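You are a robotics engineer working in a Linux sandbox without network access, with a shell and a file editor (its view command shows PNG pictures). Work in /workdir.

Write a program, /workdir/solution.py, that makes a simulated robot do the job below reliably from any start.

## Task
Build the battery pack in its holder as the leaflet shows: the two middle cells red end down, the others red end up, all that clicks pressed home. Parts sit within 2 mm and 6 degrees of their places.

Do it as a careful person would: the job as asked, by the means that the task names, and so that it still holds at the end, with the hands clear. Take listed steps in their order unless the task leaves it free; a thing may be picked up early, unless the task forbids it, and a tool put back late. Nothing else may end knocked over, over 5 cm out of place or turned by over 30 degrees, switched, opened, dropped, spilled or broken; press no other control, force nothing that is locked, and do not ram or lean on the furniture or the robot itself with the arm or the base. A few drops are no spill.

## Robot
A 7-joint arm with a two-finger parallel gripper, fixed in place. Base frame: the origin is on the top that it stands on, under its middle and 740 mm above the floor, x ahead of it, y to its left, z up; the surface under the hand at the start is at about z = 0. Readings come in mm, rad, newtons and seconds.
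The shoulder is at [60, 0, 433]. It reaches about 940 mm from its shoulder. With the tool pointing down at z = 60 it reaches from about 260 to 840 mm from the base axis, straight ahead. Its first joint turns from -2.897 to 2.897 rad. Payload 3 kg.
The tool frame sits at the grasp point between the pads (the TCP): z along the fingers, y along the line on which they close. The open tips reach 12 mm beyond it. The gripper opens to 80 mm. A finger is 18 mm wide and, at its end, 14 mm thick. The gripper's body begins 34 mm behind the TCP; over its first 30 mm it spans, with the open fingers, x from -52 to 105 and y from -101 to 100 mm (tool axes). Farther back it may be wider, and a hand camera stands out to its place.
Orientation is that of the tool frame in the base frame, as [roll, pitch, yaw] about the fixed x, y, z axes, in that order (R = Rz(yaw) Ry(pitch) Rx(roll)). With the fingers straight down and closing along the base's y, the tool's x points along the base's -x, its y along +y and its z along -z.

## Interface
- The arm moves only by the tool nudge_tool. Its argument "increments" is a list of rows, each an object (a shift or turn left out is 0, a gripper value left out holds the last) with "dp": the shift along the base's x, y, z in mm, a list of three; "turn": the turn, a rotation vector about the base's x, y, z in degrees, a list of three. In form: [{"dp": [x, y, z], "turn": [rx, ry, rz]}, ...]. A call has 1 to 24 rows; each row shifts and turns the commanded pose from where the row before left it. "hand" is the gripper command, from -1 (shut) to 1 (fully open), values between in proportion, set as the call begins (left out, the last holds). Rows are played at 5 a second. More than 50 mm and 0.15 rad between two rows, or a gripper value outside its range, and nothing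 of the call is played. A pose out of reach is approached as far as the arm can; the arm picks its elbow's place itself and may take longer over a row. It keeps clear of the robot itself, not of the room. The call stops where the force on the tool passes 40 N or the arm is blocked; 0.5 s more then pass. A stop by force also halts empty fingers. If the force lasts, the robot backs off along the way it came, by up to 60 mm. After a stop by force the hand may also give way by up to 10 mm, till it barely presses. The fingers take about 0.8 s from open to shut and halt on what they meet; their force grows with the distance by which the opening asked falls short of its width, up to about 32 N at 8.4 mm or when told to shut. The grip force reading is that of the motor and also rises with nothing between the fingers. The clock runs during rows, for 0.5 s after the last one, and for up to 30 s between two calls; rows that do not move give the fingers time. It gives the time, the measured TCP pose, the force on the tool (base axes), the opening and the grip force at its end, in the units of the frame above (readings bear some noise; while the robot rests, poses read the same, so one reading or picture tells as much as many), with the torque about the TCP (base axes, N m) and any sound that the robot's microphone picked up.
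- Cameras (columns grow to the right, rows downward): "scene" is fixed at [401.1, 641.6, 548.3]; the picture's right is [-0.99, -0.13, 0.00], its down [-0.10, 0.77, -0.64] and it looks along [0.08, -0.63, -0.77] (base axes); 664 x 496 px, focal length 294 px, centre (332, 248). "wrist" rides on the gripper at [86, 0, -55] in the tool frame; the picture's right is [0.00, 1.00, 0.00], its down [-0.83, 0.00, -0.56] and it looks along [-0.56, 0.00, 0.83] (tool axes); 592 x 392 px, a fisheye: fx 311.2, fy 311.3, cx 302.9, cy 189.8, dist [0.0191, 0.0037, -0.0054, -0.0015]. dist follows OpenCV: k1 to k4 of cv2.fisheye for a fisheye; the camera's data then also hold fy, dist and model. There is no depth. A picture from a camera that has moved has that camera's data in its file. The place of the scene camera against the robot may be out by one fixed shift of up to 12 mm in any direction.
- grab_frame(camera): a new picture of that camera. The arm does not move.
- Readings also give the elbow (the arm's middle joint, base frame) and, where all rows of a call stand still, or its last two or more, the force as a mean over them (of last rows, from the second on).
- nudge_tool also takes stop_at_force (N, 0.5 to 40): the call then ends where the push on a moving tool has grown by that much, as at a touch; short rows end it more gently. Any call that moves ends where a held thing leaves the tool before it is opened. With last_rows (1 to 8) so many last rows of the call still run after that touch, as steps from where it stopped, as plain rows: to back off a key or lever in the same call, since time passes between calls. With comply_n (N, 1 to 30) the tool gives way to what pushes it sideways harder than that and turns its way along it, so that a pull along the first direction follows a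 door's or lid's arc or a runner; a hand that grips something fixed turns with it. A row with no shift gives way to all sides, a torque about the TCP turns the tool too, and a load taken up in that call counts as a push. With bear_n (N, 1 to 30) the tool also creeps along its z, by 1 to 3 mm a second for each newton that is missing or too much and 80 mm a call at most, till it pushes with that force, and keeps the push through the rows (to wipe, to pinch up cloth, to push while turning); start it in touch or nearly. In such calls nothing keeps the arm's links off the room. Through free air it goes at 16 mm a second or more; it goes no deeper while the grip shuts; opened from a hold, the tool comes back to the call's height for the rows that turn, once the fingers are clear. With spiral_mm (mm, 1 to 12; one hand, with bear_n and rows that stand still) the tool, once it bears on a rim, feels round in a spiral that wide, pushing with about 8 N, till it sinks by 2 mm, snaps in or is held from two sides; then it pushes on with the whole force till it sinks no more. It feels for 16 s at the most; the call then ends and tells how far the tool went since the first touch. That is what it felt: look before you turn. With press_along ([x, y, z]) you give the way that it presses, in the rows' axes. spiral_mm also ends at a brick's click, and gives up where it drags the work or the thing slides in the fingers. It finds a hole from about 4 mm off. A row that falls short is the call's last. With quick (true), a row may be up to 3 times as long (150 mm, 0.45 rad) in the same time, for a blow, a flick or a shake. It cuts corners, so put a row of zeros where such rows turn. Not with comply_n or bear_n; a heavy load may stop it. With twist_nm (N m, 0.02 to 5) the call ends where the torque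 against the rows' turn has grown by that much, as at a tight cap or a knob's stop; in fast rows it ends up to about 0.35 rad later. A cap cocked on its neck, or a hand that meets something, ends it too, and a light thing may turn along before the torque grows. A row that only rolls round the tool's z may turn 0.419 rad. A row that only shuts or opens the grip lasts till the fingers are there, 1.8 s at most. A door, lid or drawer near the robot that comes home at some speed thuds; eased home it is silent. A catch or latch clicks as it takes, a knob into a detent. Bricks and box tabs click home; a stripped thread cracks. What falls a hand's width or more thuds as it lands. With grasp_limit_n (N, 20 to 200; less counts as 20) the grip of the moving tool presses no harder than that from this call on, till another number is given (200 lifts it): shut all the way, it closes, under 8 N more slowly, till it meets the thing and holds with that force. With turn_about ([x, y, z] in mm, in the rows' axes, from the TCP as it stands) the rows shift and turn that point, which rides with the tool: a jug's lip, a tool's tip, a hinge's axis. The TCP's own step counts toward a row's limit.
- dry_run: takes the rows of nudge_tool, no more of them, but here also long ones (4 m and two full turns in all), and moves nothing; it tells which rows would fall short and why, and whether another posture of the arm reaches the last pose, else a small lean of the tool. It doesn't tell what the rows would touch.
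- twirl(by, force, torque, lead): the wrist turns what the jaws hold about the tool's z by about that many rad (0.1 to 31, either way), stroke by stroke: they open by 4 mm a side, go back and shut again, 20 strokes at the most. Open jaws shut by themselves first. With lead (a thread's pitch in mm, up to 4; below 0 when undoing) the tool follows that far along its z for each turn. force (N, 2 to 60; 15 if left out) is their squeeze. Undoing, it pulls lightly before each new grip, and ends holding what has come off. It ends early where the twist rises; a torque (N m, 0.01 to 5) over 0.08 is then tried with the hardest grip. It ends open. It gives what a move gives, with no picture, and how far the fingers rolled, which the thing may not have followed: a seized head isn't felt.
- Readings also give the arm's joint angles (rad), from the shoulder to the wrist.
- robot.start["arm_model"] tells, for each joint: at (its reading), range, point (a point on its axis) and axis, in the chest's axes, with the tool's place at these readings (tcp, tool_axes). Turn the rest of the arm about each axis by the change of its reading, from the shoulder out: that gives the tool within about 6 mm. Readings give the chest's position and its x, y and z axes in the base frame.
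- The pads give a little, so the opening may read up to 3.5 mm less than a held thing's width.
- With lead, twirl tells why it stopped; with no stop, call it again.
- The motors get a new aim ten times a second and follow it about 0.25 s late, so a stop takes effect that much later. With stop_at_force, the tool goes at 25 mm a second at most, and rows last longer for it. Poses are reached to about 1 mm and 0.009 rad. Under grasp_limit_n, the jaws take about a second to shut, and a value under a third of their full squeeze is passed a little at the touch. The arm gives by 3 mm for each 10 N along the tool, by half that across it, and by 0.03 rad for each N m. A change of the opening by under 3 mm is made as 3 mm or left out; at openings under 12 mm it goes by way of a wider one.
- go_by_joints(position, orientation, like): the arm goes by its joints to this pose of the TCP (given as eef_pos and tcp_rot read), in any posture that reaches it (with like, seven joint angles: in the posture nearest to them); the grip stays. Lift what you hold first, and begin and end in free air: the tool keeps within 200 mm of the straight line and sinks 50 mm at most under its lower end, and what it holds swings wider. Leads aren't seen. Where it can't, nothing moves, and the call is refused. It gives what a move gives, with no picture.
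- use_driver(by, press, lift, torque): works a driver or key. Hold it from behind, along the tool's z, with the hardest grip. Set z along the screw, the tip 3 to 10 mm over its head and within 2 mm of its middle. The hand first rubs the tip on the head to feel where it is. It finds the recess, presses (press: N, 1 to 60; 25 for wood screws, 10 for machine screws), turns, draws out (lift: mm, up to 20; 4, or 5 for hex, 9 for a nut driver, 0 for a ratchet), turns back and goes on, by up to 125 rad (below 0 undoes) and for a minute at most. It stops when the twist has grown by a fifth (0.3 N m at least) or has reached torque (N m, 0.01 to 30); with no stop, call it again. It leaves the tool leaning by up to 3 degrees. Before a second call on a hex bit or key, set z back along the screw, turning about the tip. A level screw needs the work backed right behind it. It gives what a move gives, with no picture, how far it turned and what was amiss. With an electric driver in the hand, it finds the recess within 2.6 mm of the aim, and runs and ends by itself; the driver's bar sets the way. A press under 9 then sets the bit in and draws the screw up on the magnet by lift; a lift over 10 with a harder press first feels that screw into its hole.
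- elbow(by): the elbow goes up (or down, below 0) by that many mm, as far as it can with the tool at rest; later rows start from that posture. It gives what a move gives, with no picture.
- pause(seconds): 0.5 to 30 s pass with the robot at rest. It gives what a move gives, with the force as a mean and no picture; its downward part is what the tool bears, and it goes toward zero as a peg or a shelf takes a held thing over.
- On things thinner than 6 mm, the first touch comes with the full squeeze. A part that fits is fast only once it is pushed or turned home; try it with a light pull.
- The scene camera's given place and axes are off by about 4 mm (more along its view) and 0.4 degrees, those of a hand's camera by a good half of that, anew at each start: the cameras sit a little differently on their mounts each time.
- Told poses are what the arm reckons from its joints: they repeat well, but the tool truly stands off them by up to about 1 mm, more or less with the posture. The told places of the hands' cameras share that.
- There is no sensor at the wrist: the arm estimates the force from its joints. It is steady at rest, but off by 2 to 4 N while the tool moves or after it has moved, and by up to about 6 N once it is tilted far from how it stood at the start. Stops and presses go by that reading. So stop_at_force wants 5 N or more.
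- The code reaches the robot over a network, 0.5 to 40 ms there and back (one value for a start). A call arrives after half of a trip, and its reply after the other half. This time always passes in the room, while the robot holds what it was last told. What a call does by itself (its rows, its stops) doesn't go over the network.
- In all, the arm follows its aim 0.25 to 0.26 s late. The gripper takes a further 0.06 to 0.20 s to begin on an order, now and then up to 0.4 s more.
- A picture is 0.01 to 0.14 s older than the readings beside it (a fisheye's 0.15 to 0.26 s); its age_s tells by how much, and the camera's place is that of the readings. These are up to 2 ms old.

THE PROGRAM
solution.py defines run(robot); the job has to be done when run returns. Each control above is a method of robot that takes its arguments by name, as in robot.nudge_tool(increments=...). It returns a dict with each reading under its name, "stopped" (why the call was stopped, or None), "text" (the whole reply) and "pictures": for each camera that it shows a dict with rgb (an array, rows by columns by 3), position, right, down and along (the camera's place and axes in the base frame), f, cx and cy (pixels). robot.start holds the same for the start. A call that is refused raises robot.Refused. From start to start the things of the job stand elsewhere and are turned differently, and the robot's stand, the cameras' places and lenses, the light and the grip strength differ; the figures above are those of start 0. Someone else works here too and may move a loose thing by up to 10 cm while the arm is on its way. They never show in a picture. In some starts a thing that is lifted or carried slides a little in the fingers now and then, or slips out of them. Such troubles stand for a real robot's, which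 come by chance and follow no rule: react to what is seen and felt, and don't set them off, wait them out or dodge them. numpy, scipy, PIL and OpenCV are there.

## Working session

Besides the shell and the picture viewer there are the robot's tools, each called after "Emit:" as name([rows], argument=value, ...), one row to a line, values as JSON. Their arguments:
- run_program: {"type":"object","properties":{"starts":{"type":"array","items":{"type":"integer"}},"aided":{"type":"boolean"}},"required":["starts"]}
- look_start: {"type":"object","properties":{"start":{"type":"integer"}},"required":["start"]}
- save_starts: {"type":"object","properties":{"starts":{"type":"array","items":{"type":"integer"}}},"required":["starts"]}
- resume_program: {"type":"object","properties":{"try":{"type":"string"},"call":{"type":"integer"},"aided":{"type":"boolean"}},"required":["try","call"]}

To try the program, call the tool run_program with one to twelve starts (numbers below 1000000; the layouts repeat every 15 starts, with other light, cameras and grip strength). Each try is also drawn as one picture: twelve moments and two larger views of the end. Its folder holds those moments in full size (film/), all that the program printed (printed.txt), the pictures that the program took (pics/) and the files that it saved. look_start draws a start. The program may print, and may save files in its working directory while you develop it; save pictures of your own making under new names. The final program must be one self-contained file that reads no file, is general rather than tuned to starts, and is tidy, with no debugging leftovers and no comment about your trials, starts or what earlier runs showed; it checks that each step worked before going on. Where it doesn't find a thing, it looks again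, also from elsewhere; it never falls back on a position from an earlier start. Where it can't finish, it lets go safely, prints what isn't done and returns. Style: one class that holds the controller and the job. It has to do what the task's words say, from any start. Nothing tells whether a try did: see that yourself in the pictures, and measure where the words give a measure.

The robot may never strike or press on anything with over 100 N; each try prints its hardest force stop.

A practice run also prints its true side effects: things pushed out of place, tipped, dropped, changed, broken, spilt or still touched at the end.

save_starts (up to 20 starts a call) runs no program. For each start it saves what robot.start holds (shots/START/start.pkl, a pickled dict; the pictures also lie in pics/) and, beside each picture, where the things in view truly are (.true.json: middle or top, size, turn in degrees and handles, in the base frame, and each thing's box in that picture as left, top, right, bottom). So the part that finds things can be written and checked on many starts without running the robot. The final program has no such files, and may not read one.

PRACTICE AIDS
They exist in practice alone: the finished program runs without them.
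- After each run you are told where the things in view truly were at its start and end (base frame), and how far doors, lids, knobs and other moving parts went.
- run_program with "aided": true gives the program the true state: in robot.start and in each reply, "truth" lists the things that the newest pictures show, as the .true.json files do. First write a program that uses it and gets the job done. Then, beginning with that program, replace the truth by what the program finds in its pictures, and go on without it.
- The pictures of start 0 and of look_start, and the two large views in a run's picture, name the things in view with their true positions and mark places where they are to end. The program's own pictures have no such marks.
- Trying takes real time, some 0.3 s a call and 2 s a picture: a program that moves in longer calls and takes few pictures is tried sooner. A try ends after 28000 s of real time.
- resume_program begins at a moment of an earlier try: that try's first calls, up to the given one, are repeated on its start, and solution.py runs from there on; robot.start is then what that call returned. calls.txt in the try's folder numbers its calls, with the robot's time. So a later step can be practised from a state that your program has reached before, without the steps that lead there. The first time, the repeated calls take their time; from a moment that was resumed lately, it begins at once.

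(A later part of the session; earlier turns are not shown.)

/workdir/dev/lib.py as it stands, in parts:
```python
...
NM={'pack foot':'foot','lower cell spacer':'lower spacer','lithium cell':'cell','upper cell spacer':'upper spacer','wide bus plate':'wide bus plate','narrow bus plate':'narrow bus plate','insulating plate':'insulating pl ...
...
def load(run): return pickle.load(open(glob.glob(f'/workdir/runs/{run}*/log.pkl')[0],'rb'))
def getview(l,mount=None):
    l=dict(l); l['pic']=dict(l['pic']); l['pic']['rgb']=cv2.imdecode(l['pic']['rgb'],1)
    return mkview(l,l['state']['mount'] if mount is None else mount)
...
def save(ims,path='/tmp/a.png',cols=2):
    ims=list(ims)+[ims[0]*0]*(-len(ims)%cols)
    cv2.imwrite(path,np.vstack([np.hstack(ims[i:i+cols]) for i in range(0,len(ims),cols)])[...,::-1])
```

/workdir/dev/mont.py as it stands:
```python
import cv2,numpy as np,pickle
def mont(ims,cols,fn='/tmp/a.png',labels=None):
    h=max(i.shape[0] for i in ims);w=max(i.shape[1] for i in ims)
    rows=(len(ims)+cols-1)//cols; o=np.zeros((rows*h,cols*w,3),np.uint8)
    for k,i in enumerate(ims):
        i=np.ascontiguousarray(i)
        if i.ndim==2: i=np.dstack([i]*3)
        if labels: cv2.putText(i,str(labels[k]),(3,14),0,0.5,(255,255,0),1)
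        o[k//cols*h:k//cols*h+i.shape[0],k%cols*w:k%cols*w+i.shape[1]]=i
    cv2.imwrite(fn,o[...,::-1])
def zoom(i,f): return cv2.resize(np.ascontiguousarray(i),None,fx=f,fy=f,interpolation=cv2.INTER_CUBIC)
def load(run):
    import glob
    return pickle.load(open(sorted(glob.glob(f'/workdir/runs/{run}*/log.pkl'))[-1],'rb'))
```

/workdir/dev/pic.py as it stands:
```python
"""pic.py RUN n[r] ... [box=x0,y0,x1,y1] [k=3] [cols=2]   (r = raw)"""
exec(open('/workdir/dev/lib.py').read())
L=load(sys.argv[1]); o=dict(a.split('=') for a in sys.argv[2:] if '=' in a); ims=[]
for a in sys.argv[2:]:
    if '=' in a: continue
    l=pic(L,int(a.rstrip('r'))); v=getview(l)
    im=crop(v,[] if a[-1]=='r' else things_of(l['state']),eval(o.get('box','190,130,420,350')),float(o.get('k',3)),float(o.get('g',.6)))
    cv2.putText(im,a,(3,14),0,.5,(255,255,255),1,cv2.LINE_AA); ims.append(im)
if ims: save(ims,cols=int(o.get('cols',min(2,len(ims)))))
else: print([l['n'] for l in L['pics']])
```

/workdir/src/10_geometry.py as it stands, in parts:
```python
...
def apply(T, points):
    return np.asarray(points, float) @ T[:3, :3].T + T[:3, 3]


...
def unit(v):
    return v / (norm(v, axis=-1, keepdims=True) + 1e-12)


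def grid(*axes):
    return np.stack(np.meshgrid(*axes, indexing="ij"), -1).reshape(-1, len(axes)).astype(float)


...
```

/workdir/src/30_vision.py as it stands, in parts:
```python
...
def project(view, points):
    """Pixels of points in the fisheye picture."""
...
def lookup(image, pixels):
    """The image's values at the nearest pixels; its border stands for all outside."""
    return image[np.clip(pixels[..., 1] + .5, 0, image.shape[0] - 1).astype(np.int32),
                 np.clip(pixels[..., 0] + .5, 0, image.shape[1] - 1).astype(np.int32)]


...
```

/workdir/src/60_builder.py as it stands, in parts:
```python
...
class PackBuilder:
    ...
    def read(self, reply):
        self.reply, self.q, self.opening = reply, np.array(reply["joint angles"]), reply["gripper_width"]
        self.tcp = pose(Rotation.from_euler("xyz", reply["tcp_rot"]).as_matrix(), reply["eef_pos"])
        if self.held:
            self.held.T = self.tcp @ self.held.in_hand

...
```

View /workdir/start0/pics/000_scene.png

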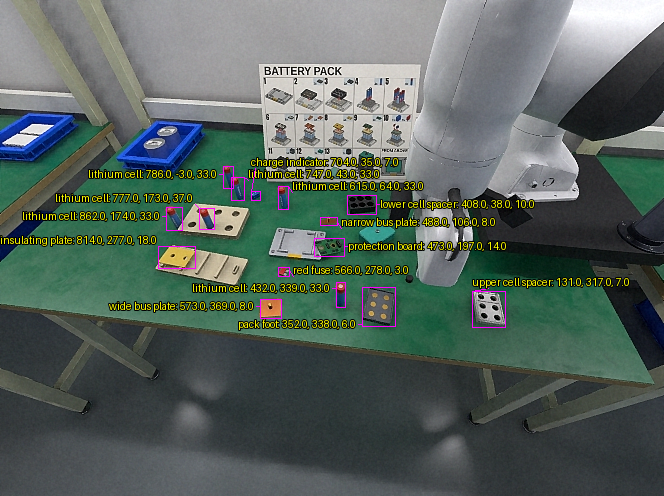

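```bash
cd /workdir && ls runs/018_start4 runs/017_start4 runs/017_start4/film; tail -40 runs/017_start4/printed.txt; cat runs/018_start4/printed.txt | tail -60; cat shots/4/*/*.true.json 2>/dev/null | head -50; ls shots/4
```

```text
runs/017_start4:
calls.txt
film
film.png
log.pkl
pics
printed.txt
solution.py

runs/017_start4/film:
00_701s.png
01_738s.png
02_779s.png
03_820s.png
04_865s.png
05_911s.png
06_960s.png
07_1013s.png
08_1067s.png
09_1123s.png
10_1182s.png
11_1197s.png

runs/018_start4:
calls.txt
film
film.png
log.pkl
pics
printed.txt
solution.py
=== do 13 indicator call 725 t 951
  search@731 indicator c=[599.4 261.5   7.1] up=[0. 0. 1.] yaw -74.7 truth d=[ 0.4 -0.5  0.1] yaw 103.0 tilt 180 
  search@743 indicator c=[599.3 261.7   7.1] up=[ 0. -0. -1.] yaw -76.3 truth d=[ 0.3 -0.3  0.1] yaw 103.0 tilt 180 
  locate@725 indicator c=[599.3 261.7   7.1] up=[ 0. -0. -1.] yaw 103.1 truth d=[ 0.3 -0.3  0.1] yaw 103.0 tilt 180 [9s]
  plan_shift@755 w 23 gap 6 tcp(part) [ 5.8 -0.  -3. ] tilt 30 cam +30 -> [430. 335.  14.] up [-0. -0. -1.] [4s]
  pick@755 w 22.6 off [-0.1 -0.   0.4] [ 0.  -0.2  0.1] 
    hold q 0.64 moved [ 1.6  0.1 -0.8] turned [-0.  -1.5 -0.1]
  locate@774 indicator c=[429.6 334.1   7.1] up=[-0. -0. -1.] yaw -48.1 truth d=[-0.4 -0.9  0.1] yaw -48.0 tilt 180 
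  plan_shift@781 w 12 gap 6 tcp(part) [  0.   -9.7 -10.5] tilt 37 cam -37 -> [449. 362.  11.] up [ 0. -1.  0.] 
  pick@781 w 10.9 off [-0.1  0.  -0.4] [ 0.2 -0.1  0. ] 
    hold q 0.84 moved [-0.2  0.2 -1. ] turned [ 0.1 -4.9 -0.2]
  locate@802 indicator c=[449.6 352.9  11.7] up=[ 0. -1.  0.] yaw -177.3 truth d=[-0.4 -1.1 -0.3] yaw -178.0 tilt 90 
  plan_shift@811 w 12 gap 6 tcp(part) [  0.  -13.1  20.8] tilt 37 cam -37 -> [430. 335.  -1.] up [0. 0. 1.] 
  pick@811 w 10.7 off [-0.2  0.1  0.1] [ 0.2 -0.1  0.1] 
    hold q 0.85 moved [-0.   0.1  0.3] turned [-0.2  5.2  0.6]
  locate@835 indicator c=[429.1 335.6   7. ] up=[-0.  0.  1.] yaw 22.3 truth d=[ 0.1 -0.4  0. ] yaw -159.0 tilt 0 
  plan_insertion@843 w 23 gap 6 tcp(part) [-0.   0.  17.4] tilt 0 cam +0 
  pick@843 w 22.6 off [ 0.2  0.  -0.4] [0.1 0.1 0.1] 
    hold q 0.73 moved [-1.1  0.1  0.6] turned [ 0.1  2.2 -0.1]
    base board q 0.58 at [-1.  -0.3 89. ] turned [0.  0.  0.5]
    hold q 0.69 moved [-0.1  0.   0.1] turned [-0.2  0.2  0.1]
    base board q 0.42 at [-1.3 -0.1 89.1] turned [ 0.  -0.   0.4]
      865 nudge_tool {} [545.1 194.8 107.4] F [-5.1  1.8 16.2] w 22.6  heard: snap
   press 92.3:3 92.1:7 91.9:11 91.8:12 90.5:16 90.4:21 90.5:23
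    hold q 0.66 moved [ 1.2  0.  -1. ] turned [ 0.1  1.7 -0.3]
   at [ 4.86  0.06 91.72] seat [ 5.6  0.  90. ]
    seated indicator q 0.83 at [ 5.3  0.2 92.3] turned [-0.  -0.3  0.4]
=== do 14 fuse call 874 t 1150
  locate@874 fuse c=[542.6 288.    3. ] up=[ 1. -0. -0.] yaw 140.4 truth d=[-0.4 -1.   0. ] yaw -36.0 tilt 90 
  plan_insertion@880 w 19 gap 6 tcp(part) [12.8 -0.  18.2] tilt 38 cam +38 
  pick@880 w 17.7 off [-0.1  0.1  0.2] [ 0.1 -0.1 -0.1] 
    hold q 0.51 moved [-1.7  0.2  1.8] turned [ 0.  -7.3  0.1]
    base board q 0.58 at [ 1.8  0.1 89.1] turned [ 0.1  0.1 -0.3]
    hold q 0.66 moved [-0.6 -0.   0.3] turned [ 0.1 -2.8 -0. ]
    base board q 0.58 at [ 1.4  0.3 89.1] turned [-0.  0.  0.]
   press 99.6:6 99.4:6 99.2:12 98.9:13 98.7:17 96.0:18 95.1:18
    hold q 0.19 moved [ 1.4  0.1 -6. ] turned [ 0.3  1.5 -1. ]
   at [-29.07  -0.19  98.75] seat [-24.4   0.   91.7]
    seated fuse q 0.09 at [-24.6  -0.3  94.6] turned [ 0.1  0.  -0. ]
END calls 916 real 335 wait 300 sim 1197
  !! insert the sleeve slipped out of the fingers
  !! do the sleeve slipped out of the fingers
=== do 15 sleeve call 988 t 1299
  search@994 sleeve c=[461.3 339.6  37.5] up=[ 1.  0. -0.] yaw 114.4 truth d=[-0.7 -1.4  0.5] yaw -48.0 tilt 90 
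  locate@988 sleeve c=[461.1 341.1  35.9] up=[ 1. -0. -0.] yaw 98.8 truth d=[-0.9  0.1 -1.1] yaw -48.0 tilt 90 [7s]
  plan_shift@1006 w 56 gap 6 tcp(part) [33.4 -0.  62.1] tilt 38 cam +38 -> [390. 355.  -1.] up [-0.  0.  1.] 
  pick@1006 w 56.0 off [0.6 0.  0.9] [-0.   0.1 -0.1] 
    hold q 0.68 moved [-0.8 -0.1 -0.8] turned [ 0.4 -1.9  0.2]
  locate@1028 sleeve c=[391.5 353.9  36.4] up=[ 0. -0.  1.] yaw -22.3 
  plan_insertion@1037 w 56 gap 6 tcp(part) [-3.8  0.  65.7] tilt 8 cam +8 
  pick@1037 w 56.0 off [ 0.2 -0.   0.3] [-0.  -0.   0.1] 
    hold q 0.60 moved [-0.7  0.2  0. ] turned [-0.  -0.2 -0.1]
    base upper spacer q 0.30 at [-0.2 -0.5 71.4] turned [0.  0.  0.3]
    hold q 0.59 moved [ 0.1 -0.   0. ] turned [-0.  -0.5 -0. ]
    base upper spacer q 0.18 at [-0.4 -0.7 71.4] turned [ 0.  -0.   0.6]
   press 21.1:3 21.2:6 21.1:10 20.9:15 20.8:21 20.9:26 20.7:28
    hold q 0.43 moved [-0.1 -0.1  0.1] turned [ 0.5 -0.5  0.5]
   at [-1.17 -0.62 21.07] seat [ 0.  0. 21.]
    seated sleeve q 0.58 at [-0.4 -0.2 19. ] turned [ 0.4 -0.2 -0.5]
=== do 16 lid call 1071 t 1413
  locate@1071 lid c=[376.2  72.6  14.8] up=[-0.  0.  1.] yaw 69.7 truth d=[ 0.2 -0.4 -1.2] yaw -110.0 tilt 0 
  plan_insertion@1080 w 56 gap 6 tcp(part) [ 1.  -0.  22.4] tilt 8 cam +8 
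  pick@1080 w 55.4 off [ 0.1 -0.1  0.5] [-0.1 -0.2 -0.2] 
    hold q 0.54 moved [-0.7  0.4  0.3] turned [ 0.2 -0.9  0.4]
    base sleeve q 0.44 at [-0.8 -0.5 21. ] turned [ 0.  -0.  -0.1]
    hold q 0.57 moved [ 0.1  0.  -0.1] turned [-0.1 -0.1 -0.1]
    base sleeve q 0.38 at [-0.6 -0.7 20.7] turned [0.  0.1 0.1]
   press 90.6:0 90.3:4 90.2:9 90.1:12 90.1:18 89.8:19 89.8:24
    hold q 0.59 moved [-0.  0. -0.] turned [-0.1 -0.2 -0.1]
   at [-0.99 -0.94 90.34] seat [ 0.  0. 90.]
    seated lid q 0.80 at [-0.7 -0.4 90.4] turned [ 0.3 -0.5  0.2]
=== do 17 cap call 1114 t 1463
  locate@1114 cap c=[241.9  23.4   4.8] up=[ 0. -0.  1.] yaw 0.0 
  plan_shift@1124 w 16 gap 6 tcp(part) [ 0.9 -0.9 16.1] tilt 22 cam +22 -> [430. 335.  -1.] up [-0.  0.  1.] 
      1126 go_by_joints {} [265.1   4.4  81.3] F [-0.2  2.9  0.3] w 27.4 the force on the tool passed its limit a 
  !! pick the arm was stopped on its way: the force on the tool passed its limit at 60 N (the readings are from after the stop); the commanded pose is now the measured one
  !! do the arm was stopped on its way: the force on the tool passed its limit at 60 N (the readings are from after the stop); the commanded pose is now the measured one
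=== do 17 cap call 1127 t 1484
  locate@1127 cap c=[241.9  23.4   4.8] up=[ 0. -0.  1.] yaw -0.0 
  plan_shift@1133 w 16 gap 6 tcp(part) [ 0.9 -0.9 16.1] tilt 22 cam +22 -> [430. 335.  -1.] up [-0.  0.  1.] 
  !! pick the fingers missed the cap
  !! do the fingers missed the cap
=== do 17 cap call 1144 t 1512
  locate@1144 cap c=[242.7  24.1   4.7] up=[ 0. -0.  1.] yaw -0.0 
  plan_shift@1150 w 16 gap 6 tcp(part) [ 0.8 -0.8 15.9] tilt 22 cam +22 -> [430. 335.  -1.] up [-0.  0.  1.] 
  !! pick the fingers missed the cap
  !! do the fingers missed the cap
=== do 17 cap call 1161 t 1539
  locate@1161 cap c=[243.4  24.8   4.8] up=[ 0. -0.  1.] yaw -0.0 
  plan_shift@1167 w 16 gap 6 tcp(part) [ 0.9 -0.9 16.1] tilt 22 cam +22 -> [430. 335.  -1.] up [-0.  0.  1.] 
  !! pick the fingers missed the cap
  !! do the fingers missed the cap
Traceback (most recent call last):
  File "solution.py", line 1286, in f
    try: r=old(b,*a,**k)
           ~~~^^^^^^^^^^
  File "solution.py", line 1119, in pick
    raise RuntimeError(f"the fingers missed the {thing.name}")
RuntimeError: the fingers missed the cap
END calls 1178 real 414 wait 381 sim 1566
{"time_s": 0.0, "things": [{"name": "pack foot", "centre": [434.0, 328.0, 6.0], "size": [74.0, 56.0, 11.0], "yaw": -145.0, "tilt": 0, "foot_top_z": [0.0, 11.0], "box": [286, 255, 320, 280]}, {"name": "lower cell spacer", "centre": [567.0, 360.0, 10.0], "size": [68.0, 50.0, 20.0], "yaw": -24.0, "tilt": 0, "foot_top_z": [0.0, 20.0], "box": [259, 230, 279, 254]}, {"name": "lithium cell", "centre": [830.0, 144.0, 37.0], "size": [18.0, 18.0, 65.0], "yaw": -168.0, "tilt": 0, "foot_top_z": [4.0, 69.0], "box": [284, 160, 290, 175]}, {"name": "lithium cell", "centre": [688.0, 37.0, 33.0], "size": [18.0, 18.0, 65.0], "yaw": -83.0, "tilt": 0, "foot_top_z":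 [0.0, 65.0], "box": [332, 168, 337, 187]}, {"name": "lithium cell", "centre": [785.0, 159.0, 37.0], "size": [18.0, 18.0, 65.0], "yaw": 129.0, "tilt": 0, "foot_top_z": [4.0, 69.0], "box": [287, 166, 294, 183]}, {"name": "lithium cell", "centre": [602.0, 28.0, 33.0], "size": [18.0, 18.0, 65.0], "yaw": -172.0, "tilt": 0, "foot_top_z": [0.0, 65.0], "box": [348, 179, 355, 198]}, {"name": "lithium cell", "centre": [454.0, 215.0, 33.0], "size": [18.0, 18.0, 65.0], "yaw": 156.0, "tilt": 0, "foot_top_z": [0.0, 65.0], "box": [330, 227, 337, 248]}, {"name": "lithium cell", "centre": [645.0, 81.0, 33.0], "size": [18.0, 18.0, 65.0], "yaw": -94.0, "tilt": 0, "foot_top_z": [0.0, 65.0], "box": [329, 178, 334, 197]}, {"name": "upper cell spacer", "centre": [164.0, 329.0, 7.0], "size": [68.0, 50.0, 14.0], "yaw": 25.0, "tilt": 0, "foot_top_z": [0.0, 14.0], "box": [352, 333, 391, 370]}, {"name": "wide bus plate", "centre": [376.0, 193.0, 8.0], "size": [40.0, 43.0, 16.0], "yaw": 158.0, "tilt": 0, "foot_top_z": [0.0, 16.0], "box": [347, 252, 366, 266]}, {"name": "narrow bus plate", "centre": [290.0, 39.0, 8.0], "size": [18.0, 43.0, 16.0], "yaw": -31.0, "tilt": 0, "foot_top_z": [0.0, 16.0], "box": [409, 249, 426, 256]}, {"name": "insulating plate", "centre": [811.0, 289.0, 18.0], "size": [66.0, 48.0, 3.0], "yaw": 153.0, "tilt": 0, "foot_top_z": [16.0, 19.0], "box": [247, 183, 262, 196]}, {"name": "protection board", "centre": [550.0, 99.0, 5.0], "size": [62.0, 44.0, 10.0], "yaw": -72.0, "tilt": 0, "foot_top_z": [0.0, 10.0], "box": [333, 205, 355, 220]}, {"name": "red fuse", "centre": [543.0, 289.0, 3.0], "size": [5.0, 19.0, 18.0], "yaw": -36.0, "tilt": 90, "foot_top_z": [0.0, 5.0]}, {"name": "charge indicator", "centre": [594.0, 265.0, 7.0], "size": [12.0, 23.0, 14.0], "yaw": 118.0, "tilt": 0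, "foot_top_z": [0.0, 14.0], "box": [289, 220, 297, 228]}, {"name": "pack sleeve", "centre": [282.0, 297.0, 28.0], "size": [74.0, 56.0, 73.0], "yaw": 115.0, "tilt": 90, "foot_top_z": [0.0, 56.0], "box": [327, 274, 371, 322]}]}{"time_s": 0.0, "things": [{"name": "pack foot", "centre": [434.0, 328.0, 6.0], "size": [74.0, 56.0, 11.0], "yaw": -145.0, "tilt": 0, "foot_top_z": [0.0, 11.0], "box": [241, 37, 317, 112]}, {"name": "lower cell spacer", "centre": [567.0, 360.0, 10.0], "size": [68.0, 50.0, 20.0], "yaw": -24.0, "tilt": 0, "foot_top_z": [0.0, 20.0], "box": [281, 142, 333, 200]}, {"name": "lithium cell", "centre": [830.0, 144.0, 37.0], "size": [18.0, 18.0, 65.0], "yaw": -168.0, "tilt": 0, "foot_top_z": [4.0, 69.0], "box": [188, 286, 202, 315]}, {"name": "lithium cell", "centre": [688.0, 37.0, 33.0], "size": [18.0, 18.0, 65.0], "yaw": -83.0, "tilt": 0, "foot_top_z": [0.0, 65.0], "box": [105, 225, 126, 258]}, {"name": "lithium cell", "centre": [785.0, 159.0, 37.0], "size": [18.0, 18.0, 65.0], "yaw": 129.0, "tilt": 0, "foot_top_z": [4.0, 69.0], "box": [188, 271, 203, 298]}, {"name": "lithium cell", "centre": [602.0, 28.0, 33.0], "size": [18.0, 18.0, 65.0], "yaw": -172.0, "tilt": 0, "foot_top_z": [0.0, 65.0], "box": [83, 185, 112, 219]}, {"name": "lithium cell", "centre": [454.0, 215.0, 33.0], "size": [18.0, 18.0, 65.0], "yaw": 156.0, "tilt": 0, "foot_top_z": [0.0, 65.0], "box": [167, 85, 200, 118]}, {"name": "lithium cell", "centre": [645.0, 81.0, 33.0], "size": [18.0, 18.0, 65.0], "yaw": -94.0, "tilt": 0, "foot_top_z": [0.0, 65.0], "box": [118, 206, 145, 242]}, {"name": "upper cell spacer", "centre": [164.0, 329.0, 7.0], "size": [68.0, 50.0, 14.0], "yaw": 25.0, "tilt": 0, "foot_top_z": [0.0, 14.0], "box": [233, -169, 313, -111]}, {"name": "wide bus plate", "centre": [376.0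, 193.0, 8.0], "size": [40.0, 43.0, 16.0], "yaw": 158.0, "tilt": 0, "foot_top_z": [0.0, 16.0], "box": [148, 11, 190, 59]}, {"name": "narrow bus plate", "centre": [290.0, 39.0, 8.0], "size": [18.0, 43.0, 16.0], "yaw": -31.0, "tilt": 0, "foot_top_z": [0.0, 16.0], "box": [45, -25, 82, 14]}, {"name": "insulating plate", "centre": [811.0, 289.0, 18.0], "size": [66.0, 48.0, 3.0], "yaw": 153.0, "tilt": 0, "foot_top_z": [16.0, 19.0], "box": [249, 272, 286, 299]}, {"name": "protection board", "centre": [550.0, 99.0, 5.0], "size": [62.0, 44.0, 10.0], "yaw": -72.0, "tilt": 0, "foot_top_z": [0.0, 10.0], "box": [111, 141, 156, 179]}, {"name": "red fuse", "centre": [543.0, 289.0, 3.0], "size": [5.0, 19.0, 18.0], "yaw": -36.0, "tilt": 90, "foot_top_z": [0.0, 5.0], "box": [245, 144, 263, 161]}, {"name": "charge indicator", "centre": [594.0, 265.0, 7.0], "size": [12.0, 23.0, 14.0], "yaw": 118.0, "tilt": 0, "foot_top_z": [0.0, 14.0], "box": [232, 177, 248, 195]}, {"name": "pack sleeve", "centre": [282.0, 297.0, 28.0], "size": [74.0, 56.0, 73.0], "yaw": 115.0, "tilt": 90, "foot_top_z": [0.0, 56.0], "box": [178, -107, 295, -4]}]}pics
start.pkl
```

```bash
cd /workdir && python dev/pic.py 018; python dev/pic.py 017; cat > /tmp/s.py <<'E'
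exec(open('/workdir/dev/lib.py').read())
L=load('018'); ims=[]
for l in L['pics']:
    S=l['state']; t=[t for t in S['things'] if t['name']=='sleeve'][0]
    if t['T'] is None: continue
    v=getview(l); T=t['T']; c=apply(T,(0,-28.2,36.5)); n=T[:3,:3]@-Y; d=v.T[:3,3]-c
    if unit(d)@n>.55 and norm(d)<230 and lookup(v.clear,project(v,c)):
        g=grid(np.arange(80,-7,-.25),np.arange(-44,44,.25)); P=apply(T,np.c_[g[:,1],np.full(len(g),-28.2),g[:,0]])
        px=project(v,P).reshape(348,352,2).astype('f'); im=cv2.remap(v.rgb,px,None,cv2.INTER_CUBIC).clip(0,255).astype('uint8'); cv2.putText(im,str(l['n']),(3,14),0,.5,(255,255,255),1); ims.append(im)
print(len(ims)); save(ims[:6],cols=3)
E
python /tmp/s.py
```

```text
[920, 923, 927, 939, 944, 951, 963, 973, 976, 980, 991, 994, 997, 1000, 1003, 1006, 1013, 1024, 1034, 1037, 1041, 1051, 1054, 1067, 1071, 1075, 1080, 1086, 1096, 1099, 1110, 1114, 1119, 1124, 1130, 1133, 1137, 1147, 1150, 1154, 1164, 1167, 1171]
[710, 713, 717, 728, 731, 734, 737, 740, 743, 746, 749, 752, 755, 759, 770, 778, 781, 788, 798, 808, 811, 818, 831, 840, 843, 847, 856, 859, 870, 874, 877, 880, 887, 898, 901, 912, 916]
3
```

View /tmp/a.png

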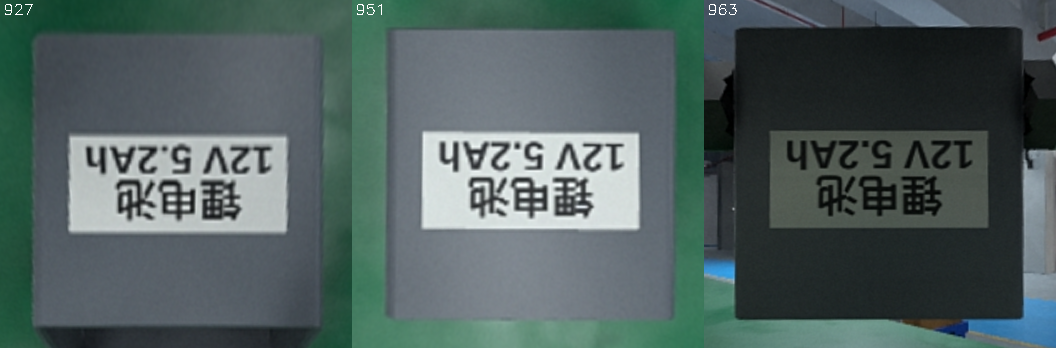

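```bash
cd /workdir && cat > /tmp/s.py <<'E'
import pickle,glob
for r in ['003_start0','004_start0','005_start0','008_start5','002_start1']:
    try:
        L=pickle.load(open(f'/workdir/runs/{r}/log.pkl','rb')); print(r,[(i,l.get('name')) for i,l in enumerate(L)][:70])
    except Exception as e: print(r,e)
E
python /tmp/s.py; ls /tmp/*.png | head -50; ls runs/003_start0 runs/002_start1
```

```text
003_start0 [(0, 'leaf'), (1, 'leaf')]
004_start0 [(0, 'leaf1'), (1, 'leaf2'), (2, 'leaf3'), (3, 'leaf4'), (4, 'leaf5'), (5, 'leaf6'), (6, 'leaf7'), (7, 'leaf8'), (8, 'leaf9'), (9, 'leaf10'), (10, 'leaf11'), (11, 'leaf12'), (12, 'leaf13'), (13, 'leaf14'), (14, 'leaf15'), (15, 'holder'), (16, 'holder'), (17, 'holder'), (18, 'lid'), (19, 'lid'), (20, 'lid'), (21, 'cap'), (22, 'cap'), (23, 'cap'), (24, 'foot'), (25, 'foot'), (26, 'foot'), (27, 'lower'), (28, 'lower'), (29, 'lower'), (30, 'cell'), (31, 'cell'), (32, 'cell'), (33, 'upper'), (34, 'upper'), (35, 'wide'), (36, 'wide'), (37, 'wide'), (38, 'narrow'), (39, 'narrow'), (40, 'narrow'), (41, 'board'), (42, 'board'), (43, 'board'), (44, 'fuse'), (45, 'fuse'), (46, 'fuse'), (47, 'ind'), (48, 'ind'), (49, 'sleeve'), (50, 'sleeve'), (51, 'insul'), (52, 'slot'), (53, 'slot'), (54, 'slot')]
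005_start0 [(0, 'hand'), (1, 'hand'), (2, 'hand'), (3, 'hand'), (4, 'hand'), (5, 'hand'), (6, 'shut'), (7, '20'), (8, '50'), (9, '80')]
008_start5 [(0, 'holder'), (1, 'holder'), (2, 'holder'), (3, 'holder'), (4, 'holder'), (5, 'lid'), (6, 'lid'), (7, 'lid'), (8, 'lid'), (9, 'lid'), (10, 'lid'), (11, 'lid'), (12, 'lid'), (13, 'lid'), (14, 'cap'), (15, 'cap'), (16, 'cap'), (17, 'cap'), (18, 'cap'), (19, 'cap'), (20, 'foot'), (21, 'foot'), (22, 'foot'), (23, 'foot'), (24, 'foot'), (25, 'foot'), (26, 'foot'), (27, 'lower'), (28, 'lower'), (29, 'lower'), (30, 'lower'), (31, 'lower'), (32, 'lower'), (33, 'lower'), (34, 'lower'), (35, 'lower'), (36, 'upper'), (37, 'narrow'), (38, 'narrow'), (39, 'narrow'), (40, 'narrow'), (41, 'narrow'), (42, 'narrow'), (43, 'board'), (44, 'board'), (45, 'board'), (46, 'board'), (47, 'board'), (48, 'board'), (49, 'fuse'), (50, 'fuse'), (51, 'fuse'), (52, 'fuse'), (53, 'fuse'), (54, 'fuse'), (55, 'cell'), (56, 'cell'), (57, 'cell'), (58, 'cell'), (59, 'cell'), (60, 'cell'), (61, 'cell'), (62, 'cell'), (63, 'cell'), (64, 'cell'), (65, 'ind'), (66, 'insul'), (67, 'sleeve'), (68, 'sleeve'), (69, 'tray')]
002_start1 [Errno 2] No such file or directory: '/workdir/runs/002_start1/log.pkl'
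/tmp/a.png
/tmp/b.png
/tmp/m0.png
/tmp/m1.png
/tmp/m2.png
/tmp/s0.png
/tmp/s1.png
/tmp/s13.png
/tmp/s3.png
/tmp/s6.png
/tmp/s8.png
runs/002_start1:
pics

runs/003_start0:
calls.txt
film
film.png
log.pkl
pics
printed.txt
solution.py
```

```bash
cd /workdir && cat > /tmp/s.py <<'E'
exec(open('/workdir/dev/lib.py').read())
L=pickle.load(open('/workdir/runs/004_start0/log.pkl','rb'))
ims=[]
for i in (9,10,11,12,13,14):
    im=L[i]['pic']['rgb']; im=im if im.ndim==3 else cv2.imdecode(im,1)
    ims.append(im[:,100:500])
save(ims,cols=3)
E
python /tmp/s.py
```

```text
(no output)
```

View /tmp/a.png

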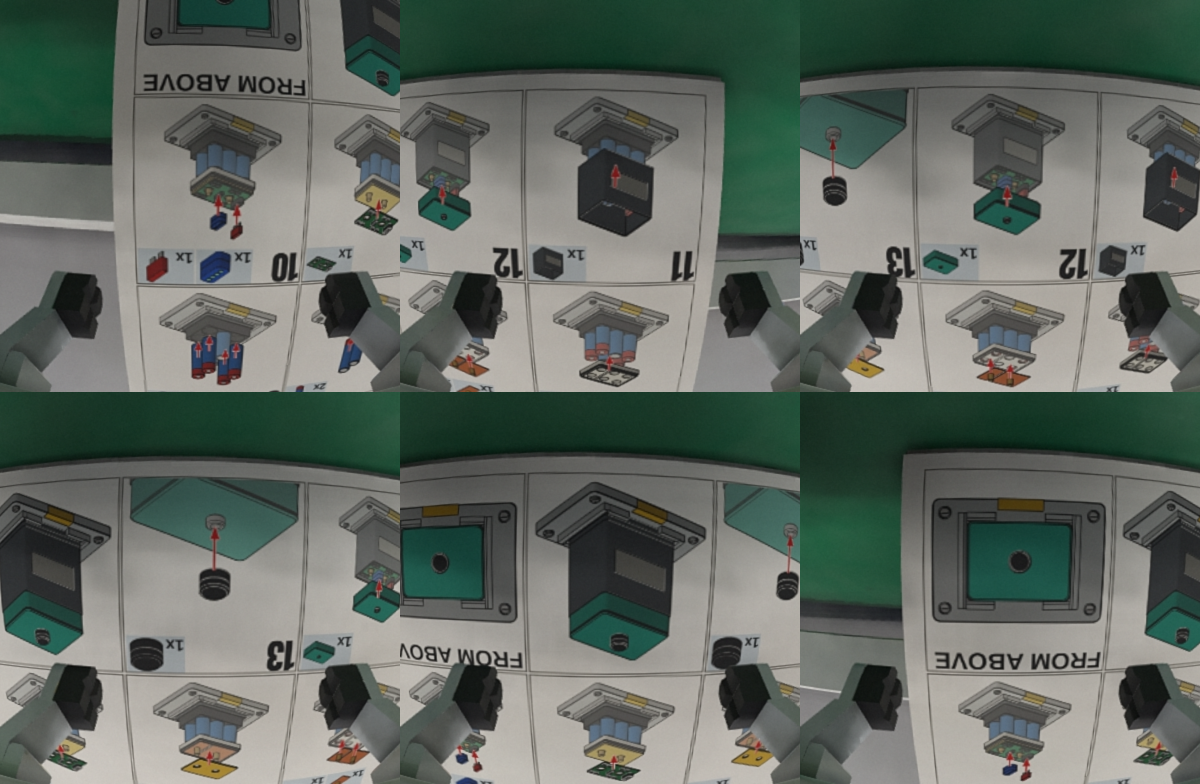

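```bash
cd /workdir && cat > /tmp/s.py <<'E'
exec(open('/workdir/dev/lib.py').read())
L=load('018')
for l in L['pics']:
    t=[t for t in l['state']['things'] if t['name']=='sleeve'][0]
    tr=[u for u in l['truth'] or [] if 'sleeve' in u['name']]
    print(l['n'],None if t['T'] is None else (t['T'][:3,2].round(2),t['T'][:3,1].round(2)),[(u['centre'],u['yaw'],u['tilt']) for u in tr], [(u['name'],u['centre'],u['size']) for u in l['truth'] or [] if u['name'] not in NM][:3])
E
python /tmp/s.py
```

```text
920 (array([-0.91, -0.42,  0.  ]), array([-0., -0., -1.])) [([282.0, 297.0, 28.0], 115.0, 90)] [('dust cap', [242.0, 24.0, 6.0], [16.0, 16.0, 11.0]), ('parts board', [758.0, 316.0, 8.0], [196.0, 72.0, 16.0])]
923 (array([-0.91, -0.42,  0.  ]), array([-0., -0., -1.])) [([282.0, 297.0, 28.0], 115.0, 90)] [('dust cap', [242.0, 24.0, 6.0], [16.0, 16.0, 11.0])]
927 (array([-0.9 , -0.43,  0.  ]), array([-0., -0., -1.])) [([282.0, 297.0, 28.0], 115.0, 90)] [('dust cap', [242.0, 24.0, 6.0], [16.0, 16.0, 11.0])]
939 (array([-0.94,  0.35,  0.  ]), array([-0.01, -0.01, -1.  ])) [([341.0, 338.0, 28.0], 74.0, 90)] [('dust cap', [242.0, 24.0, 6.0], [16.0, 16.0, 11.0]), ('parts board', [758.0, 316.0, 8.0], [196.0, 72.0, 16.0]), ('cell board', [777.0, 134.0, 8.0], [152.0, 100.0, 16.0])]
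944 (array([-0.94,  0.35,  0.  ]), array([-0.01, -0.01, -1.  ])) [([341.0, 338.0, 28.0], 74.0, 90)] [('dust cap', [242.0, 24.0, 6.0], [16.0, 16.0, 11.0]), ('parts board', [758.0, 316.0, 8.0], [196.0, 72.0, 16.0]), ('cell board', [777.0, 134.0, 8.0], [152.0, 100.0, 16.0])]
951 (array([-0.96,  0.28,  0.  ]), array([-0., -0., -1.])) [([341.0, 338.0, 28.0], 74.0, 90)] [('dust cap', [242.0, 24.0, 6.0], [16.0, 16.0, 11.0])]
963 (array([ 0., -0.,  1.]), array([-0.73,  0.68,  0.  ])) [([390.0, 355.0, 66.0], 47.0, 180)] [('dust cap', [242.0, 24.0, 6.0], [16.0, 16.0, 11.0]), ('parts board', [758.0, 316.0, 8.0], [196.0, 72.0, 16.0]), ('cell board', [777.0, 134.0, 8.0], [152.0, 100.0, 16.0])]
973 (array([ 0., -0.,  1.]), array([-0.73,  0.68,  0.  ])) [] []
976 (array([ 0., -0.,  1.]), array([-0.73,  0.68,  0.  ])) [] []
980 (array([-0.,  0.,  1.]), array([-0.73,  0.68, -0.  ])) [] []
991 (array([0., 0., 1.]), array([ 0.97,  0.25, -0.  ])) [([462.0, 341.0, 37.0], -48.0, 90)] [('dust cap', [242.0, 24.0, 6.0], [16.0, 16.0, 11.0]), ('parts board', [758.0, 316.0, 8.0], [196.0, 72.0, 16.0]), ('cell board', [777.0, 134.0, 8.0], [152.0, 100.0, 16.0])]
994 (array([0., 0., 1.]), array([ 0.97,  0.25, -0.  ])) [([462.0, 341.0, 37.0], -48.0, 90)] [('dust cap', [242.0, 24.0, 6.0], [16.0, 16.0, 11.0]), ('parts board', [758.0, 316.0, 8.0], [196.0, 72.0, 16.0])]
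997 None [([462.0, 341.0, 37.0], -48.0, 90)] [('dust cap', [242.0, 24.0, 6.0], [16.0, 16.0, 11.0])]
1000 None [([462.0, 341.0, 37.0], -48.0, 90)] [('dust cap', [242.0, 24.0, 6.0], [16.0, 16.0, 11.0])]
1003 (array([-0.3 ,  0.95, -0.  ]), array([0.95, 0.3 , 0.  ])) [([462.0, 341.0, 37.0], -48.0, 90)] [('dust cap', [242.0, 24.0, 6.0], [16.0, 16.0, 11.0]), ('parts board', [758.0, 316.0, 8.0], [196.0, 72.0, 16.0]), ('cell board', [777.0, 134.0, 8.0], [152.0, 100.0, 16.0])]
1006 (array([-0.3 ,  0.95, -0.  ]), array([0.95, 0.3 , 0.  ])) [([462.0, 341.0, 37.0], -48.0, 90)] [('dust cap', [242.0, 24.0, 6.0], [16.0, 16.0, 11.0]), ('parts board', [758.0, 316.0, 8.0], [196.0, 72.0, 16.0]), ('cell board', [777.0, 134.0, 8.0], [152.0, 100.0, 16.0])]
1013 (array([-0.28,  0.96, -0.  ]), array([ 0.96,  0.28, -0.  ])) [([462.0, 341.0, 37.0], -48.0, 90)] [('dust cap', [242.0, 24.0, 6.0], [16.0, 16.0, 11.0])]
1024 (array([ 0., -0.,  1.]), array([ 0.39,  0.92, -0.  ])) [([390.0, 355.0, 66.0], -23.0, 180)] [('dust cap', [242.0, 24.0, 6.0], [16.0, 16.0, 11.0]), ('parts board', [758.0, 316.0, 8.0], [196.0, 72.0, 16.0]), ('cell board', [777.0, 134.0, 8.0], [152.0, 100.0, 16.0])]
1034 (array([-0., -0.,  1.]), array([0.39, 0.92, 0.  ])) [] []
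1037 (array([-0., -0.,  1.]), array([0.39, 0.92, 0.  ])) [] []
1041 (array([-0.,  0.,  1.]), array([ 0.38,  0.93, -0.  ])) [] []
1051 (array([-0.,  0.,  1.]), array([ 0., -1.,  0.])) [([550.0, 195.0, 148.0], -180.0, 180)] [('dust cap', [242.0, 24.0, 6.0], [16.0, 16.0, 11.0]), ('cell board', [777.0, 134.0, 8.0], [152.0, 100.0, 16.0]), ('parts board', [758.0, 316.0, 8.0], [196.0, 72.0, 16.0])]
1054 (array([-0., -0.,  1.]), array([ 0., -1., -0.])) [([549.0, 196.0, 129.0], -180.0, 180)] [('dust cap', [242.0, 24.0, 6.0], [16.0, 16.0, 11.0]), ('cell board', [777.0, 134.0, 8.0], [152.0, 100.0, 16.0]), ('parts board', [758.0, 316.0, 8.0], [196.0, 72.0, 16.0])]
1067 (array([-0., -0.,  1.]), array([ 0.01, -1.  , -0.  ])) [([549.0, 196.0, 58.0], -179.0, 180)] [('dust cap', [242.0, 24.0, 6.0], [16.0, 16.0, 11.0]), ('cell board', [777.0, 134.0, 8.0], [152.0, 100.0, 16.0]), ('parts board', [758.0, 316.0, 8.0], [196.0, 72.0, 16.0])]
1071 (array([-0., -0.,  1.]), array([ 0., -1., -0.])) [([549.0, 196.0, 57.0], -179.0, 180)] [('dust cap', [242.0, 24.0, 6.0], [16.0, 16.0, 11.0]), ('cell board', [777.0, 134.0, 8.0], [152.0, 100.0, 16.0]), ('parts board', [758.0, 316.0, 8.0], [196.0, 72.0, 16.0])]
1075 (array([-0., -0.,  1.]), array([ 0., -1., -0.])) [([549.0, 196.0, 57.0], -179.0, 180)] [('dust cap', [242.0, 24.0, 6.0], [16.0, 16.0, 11.0]), ('leaflet', [557.0, -108.0, 133.0], [420.0, 193.0, 265.0]), ('cell board', [777.0, 134.0, 8.0], [152.0, 100.0, 16.0])]
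1080 (array([-0., -0.,  1.]), array([ 0., -1., -0.])) [([549.0, 196.0, 57.0], -179.0, 180)] [('dust cap', [242.0, 24.0, 6.0], [16.0, 16.0, 11.0]), ('leaflet', [557.0, -108.0, 133.0], [420.0, 193.0, 265.0]), ('cell board', [777.0, 134.0, 8.0], [152.0, 100.0, 16.0])]
1086 (array([-0., -0.,  1.]), array([ 0., -1., -0.])) [([549.0, 196.0, 57.0], -179.0, 180)] [('dust cap', [242.0, 24.0, 6.0], [16.0, 16.0, 11.0]), ('leaflet', [557.0, -108.0, 133.0], [420.0, 193.0, 265.0]), ('cell board', [777.0, 134.0, 8.0], [152.0, 100.0, 16.0])]
1096 (array([-0., -0.,  1.]), array([ 0., -1., -0.])) [([549.0, 196.0, 57.0], -179.0, 180)] [('dust cap', [242.0, 24.0, 6.0], [16.0, 16.0, 11.0]), ('cell board', [777.0, 134.0, 8.0], [152.0, 100.0, 16.0]), ('parts board', [758.0, 316.0, 8.0], [196.0, 72.0, 16.0])]
1099 (array([-0., -0.,  1.]), array([ 0., -1., -0.])) [([549.0, 196.0, 57.0], -179.0, 180)] [('dust cap', [242.0, 24.0, 6.0], [16.0, 16.0, 11.0]), ('cell board', [777.0, 134.0, 8.0], [152.0, 100.0, 16.0]), ('parts board', [758.0, 316.0, 8.0], [196.0, 72.0, 16.0])]
1110 (array([-0., -0.,  1.]), array([ 0., -1., -0.])) [([550.0, 196.0, 57.0], -180.0, 180)] [('dust cap', [242.0, 24.0, 6.0], [16.0, 16.0, 11.0]), ('cell board', [777.0, 134.0, 8.0], [152.0, 100.0, 16.0]), ('parts board', [758.0, 316.0, 8.0], [196.0, 72.0, 16.0])]
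1114 (array([-0., -0.,  1.]), array([ 0., -1., -0.])) [([550.0, 196.0, 57.0], -180.0, 180)] [('dust cap', [242.0, 24.0, 6.0], [16.0, 16.0, 11.0]), ('cell board', [777.0, 134.0, 8.0], [152.0, 100.0, 16.0]), ('parts board', [758.0, 316.0, 8.0], [196.0, 72.0, 16.0])]
1119 (array([-0., -0.,  1.]), array([ 0., -1., -0.])) [([550.0, 196.0, 57.0], -180.0, 180)] [('dust cap', [242.0, 24.0, 6.0], [16.0, 16.0, 11.0]), ('leaflet', [557.0, -108.0, 133.0], [420.0, 193.0, 265.0])]
1124 (array([-0., -0.,  1.]), array([ 0., -1., -0.])) [([550.0, 196.0, 57.0], -180.0, 180)] [('dust cap', [242.0, 24.0, 6.0], [16.0, 16.0, 11.0]), ('leaflet', [557.0, -108.0, 133.0], [420.0, 193.0, 265.0])]
1130 (array([-0., -0.,  1.]), array([ 0., -1., -0.])) [([550.0, 196.0, 57.0], -180.0, 180)] [('dust cap', [242.0, 24.0, 6.0], [16.0, 16.0, 11.0]), ('leaflet', [553.0, -116.0, 133.0], [420.0, 193.0, 265.0])]
1133 (array([-0., -0.,  1.]), array([ 0., -1., -0.])) [([550.0, 196.0, 57.0], -180.0, 180)] [('dust cap', [242.0, 24.0, 6.0], [16.0, 16.0, 11.0]), ('leaflet', [553.0, -116.0, 133.0], [420.0, 193.0, 265.0])]
1137 (array([-0., -0.,  1.]), array([ 0., -1., -0.])) [([550.0, 196.0, 57.0], -180.0, 180)] [('dust cap', [242.0, 24.0, 6.0], [16.0, 16.0, 11.0]), ('leaflet', [553.0, -116.0, 133.0], [420.0, 193.0, 265.0])]
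1147 (array([-0., -0.,  1.]), array([ 0., -1., -0.])) [([550.0, 196.0, 57.0], -180.0, 180)] [('dust cap', [243.0, 24.0, 6.0], [16.0, 16.0, 11.0]), ('leaflet', [553.0, -116.0, 133.0], [420.0, 193.0, 265.0])]
1150 (array([-0., -0.,  1.]), array([ 0., -1., -0.])) [([550.0, 196.0, 57.0], -180.0, 180)] [('dust cap', [243.0, 24.0, 6.0], [16.0, 16.0, 11.0]), ('leaflet', [553.0, -116.0, 133.0], [420.0, 193.0, 265.0])]
1154 (array([-0., -0.,  1.]), array([ 0., -1., -0.])) [([550.0, 196.0, 57.0], -180.0, 180)] [('dust cap', [243.0, 24.0, 6.0], [16.0, 16.0, 11.0]), ('leaflet', [553.0, -116.0, 133.0], [420.0, 193.0, 265.0])]
1164 (array([-0., -0.,  1.]), array([ 0., -1., -0.])) [([550.0, 196.0, 57.0], -180.0, 180)] [('dust cap', [244.0, 25.0, 6.0], [16.0, 16.0, 11.0]), ('leaflet', [553.0, -116.0, 133.0], [420.0, 193.0, 265.0])]
1167 (array([-0., -0.,  1.]), array([ 0., -1., -0.])) [([550.0, 196.0, 57.0], -180.0, 180)] [('dust cap', [244.0, 25.0, 6.0], [16.0, 16.0, 11.0]), ('leaflet', [553.0, -116.0, 133.0], [420.0, 193.0, 265.0])]
1171 (array([-0., -0.,  1.]), array([ 0., -1., -0.])) [([550.0, 196.0, 57.0], -180.0, 180)] [('dust cap', [244.0, 25.0, 6.0], [16.0, 16.0, 11.0]), ('leaflet', [553.0, -117.0, 133.0], [420.0, 193.0, 265.0])]
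```

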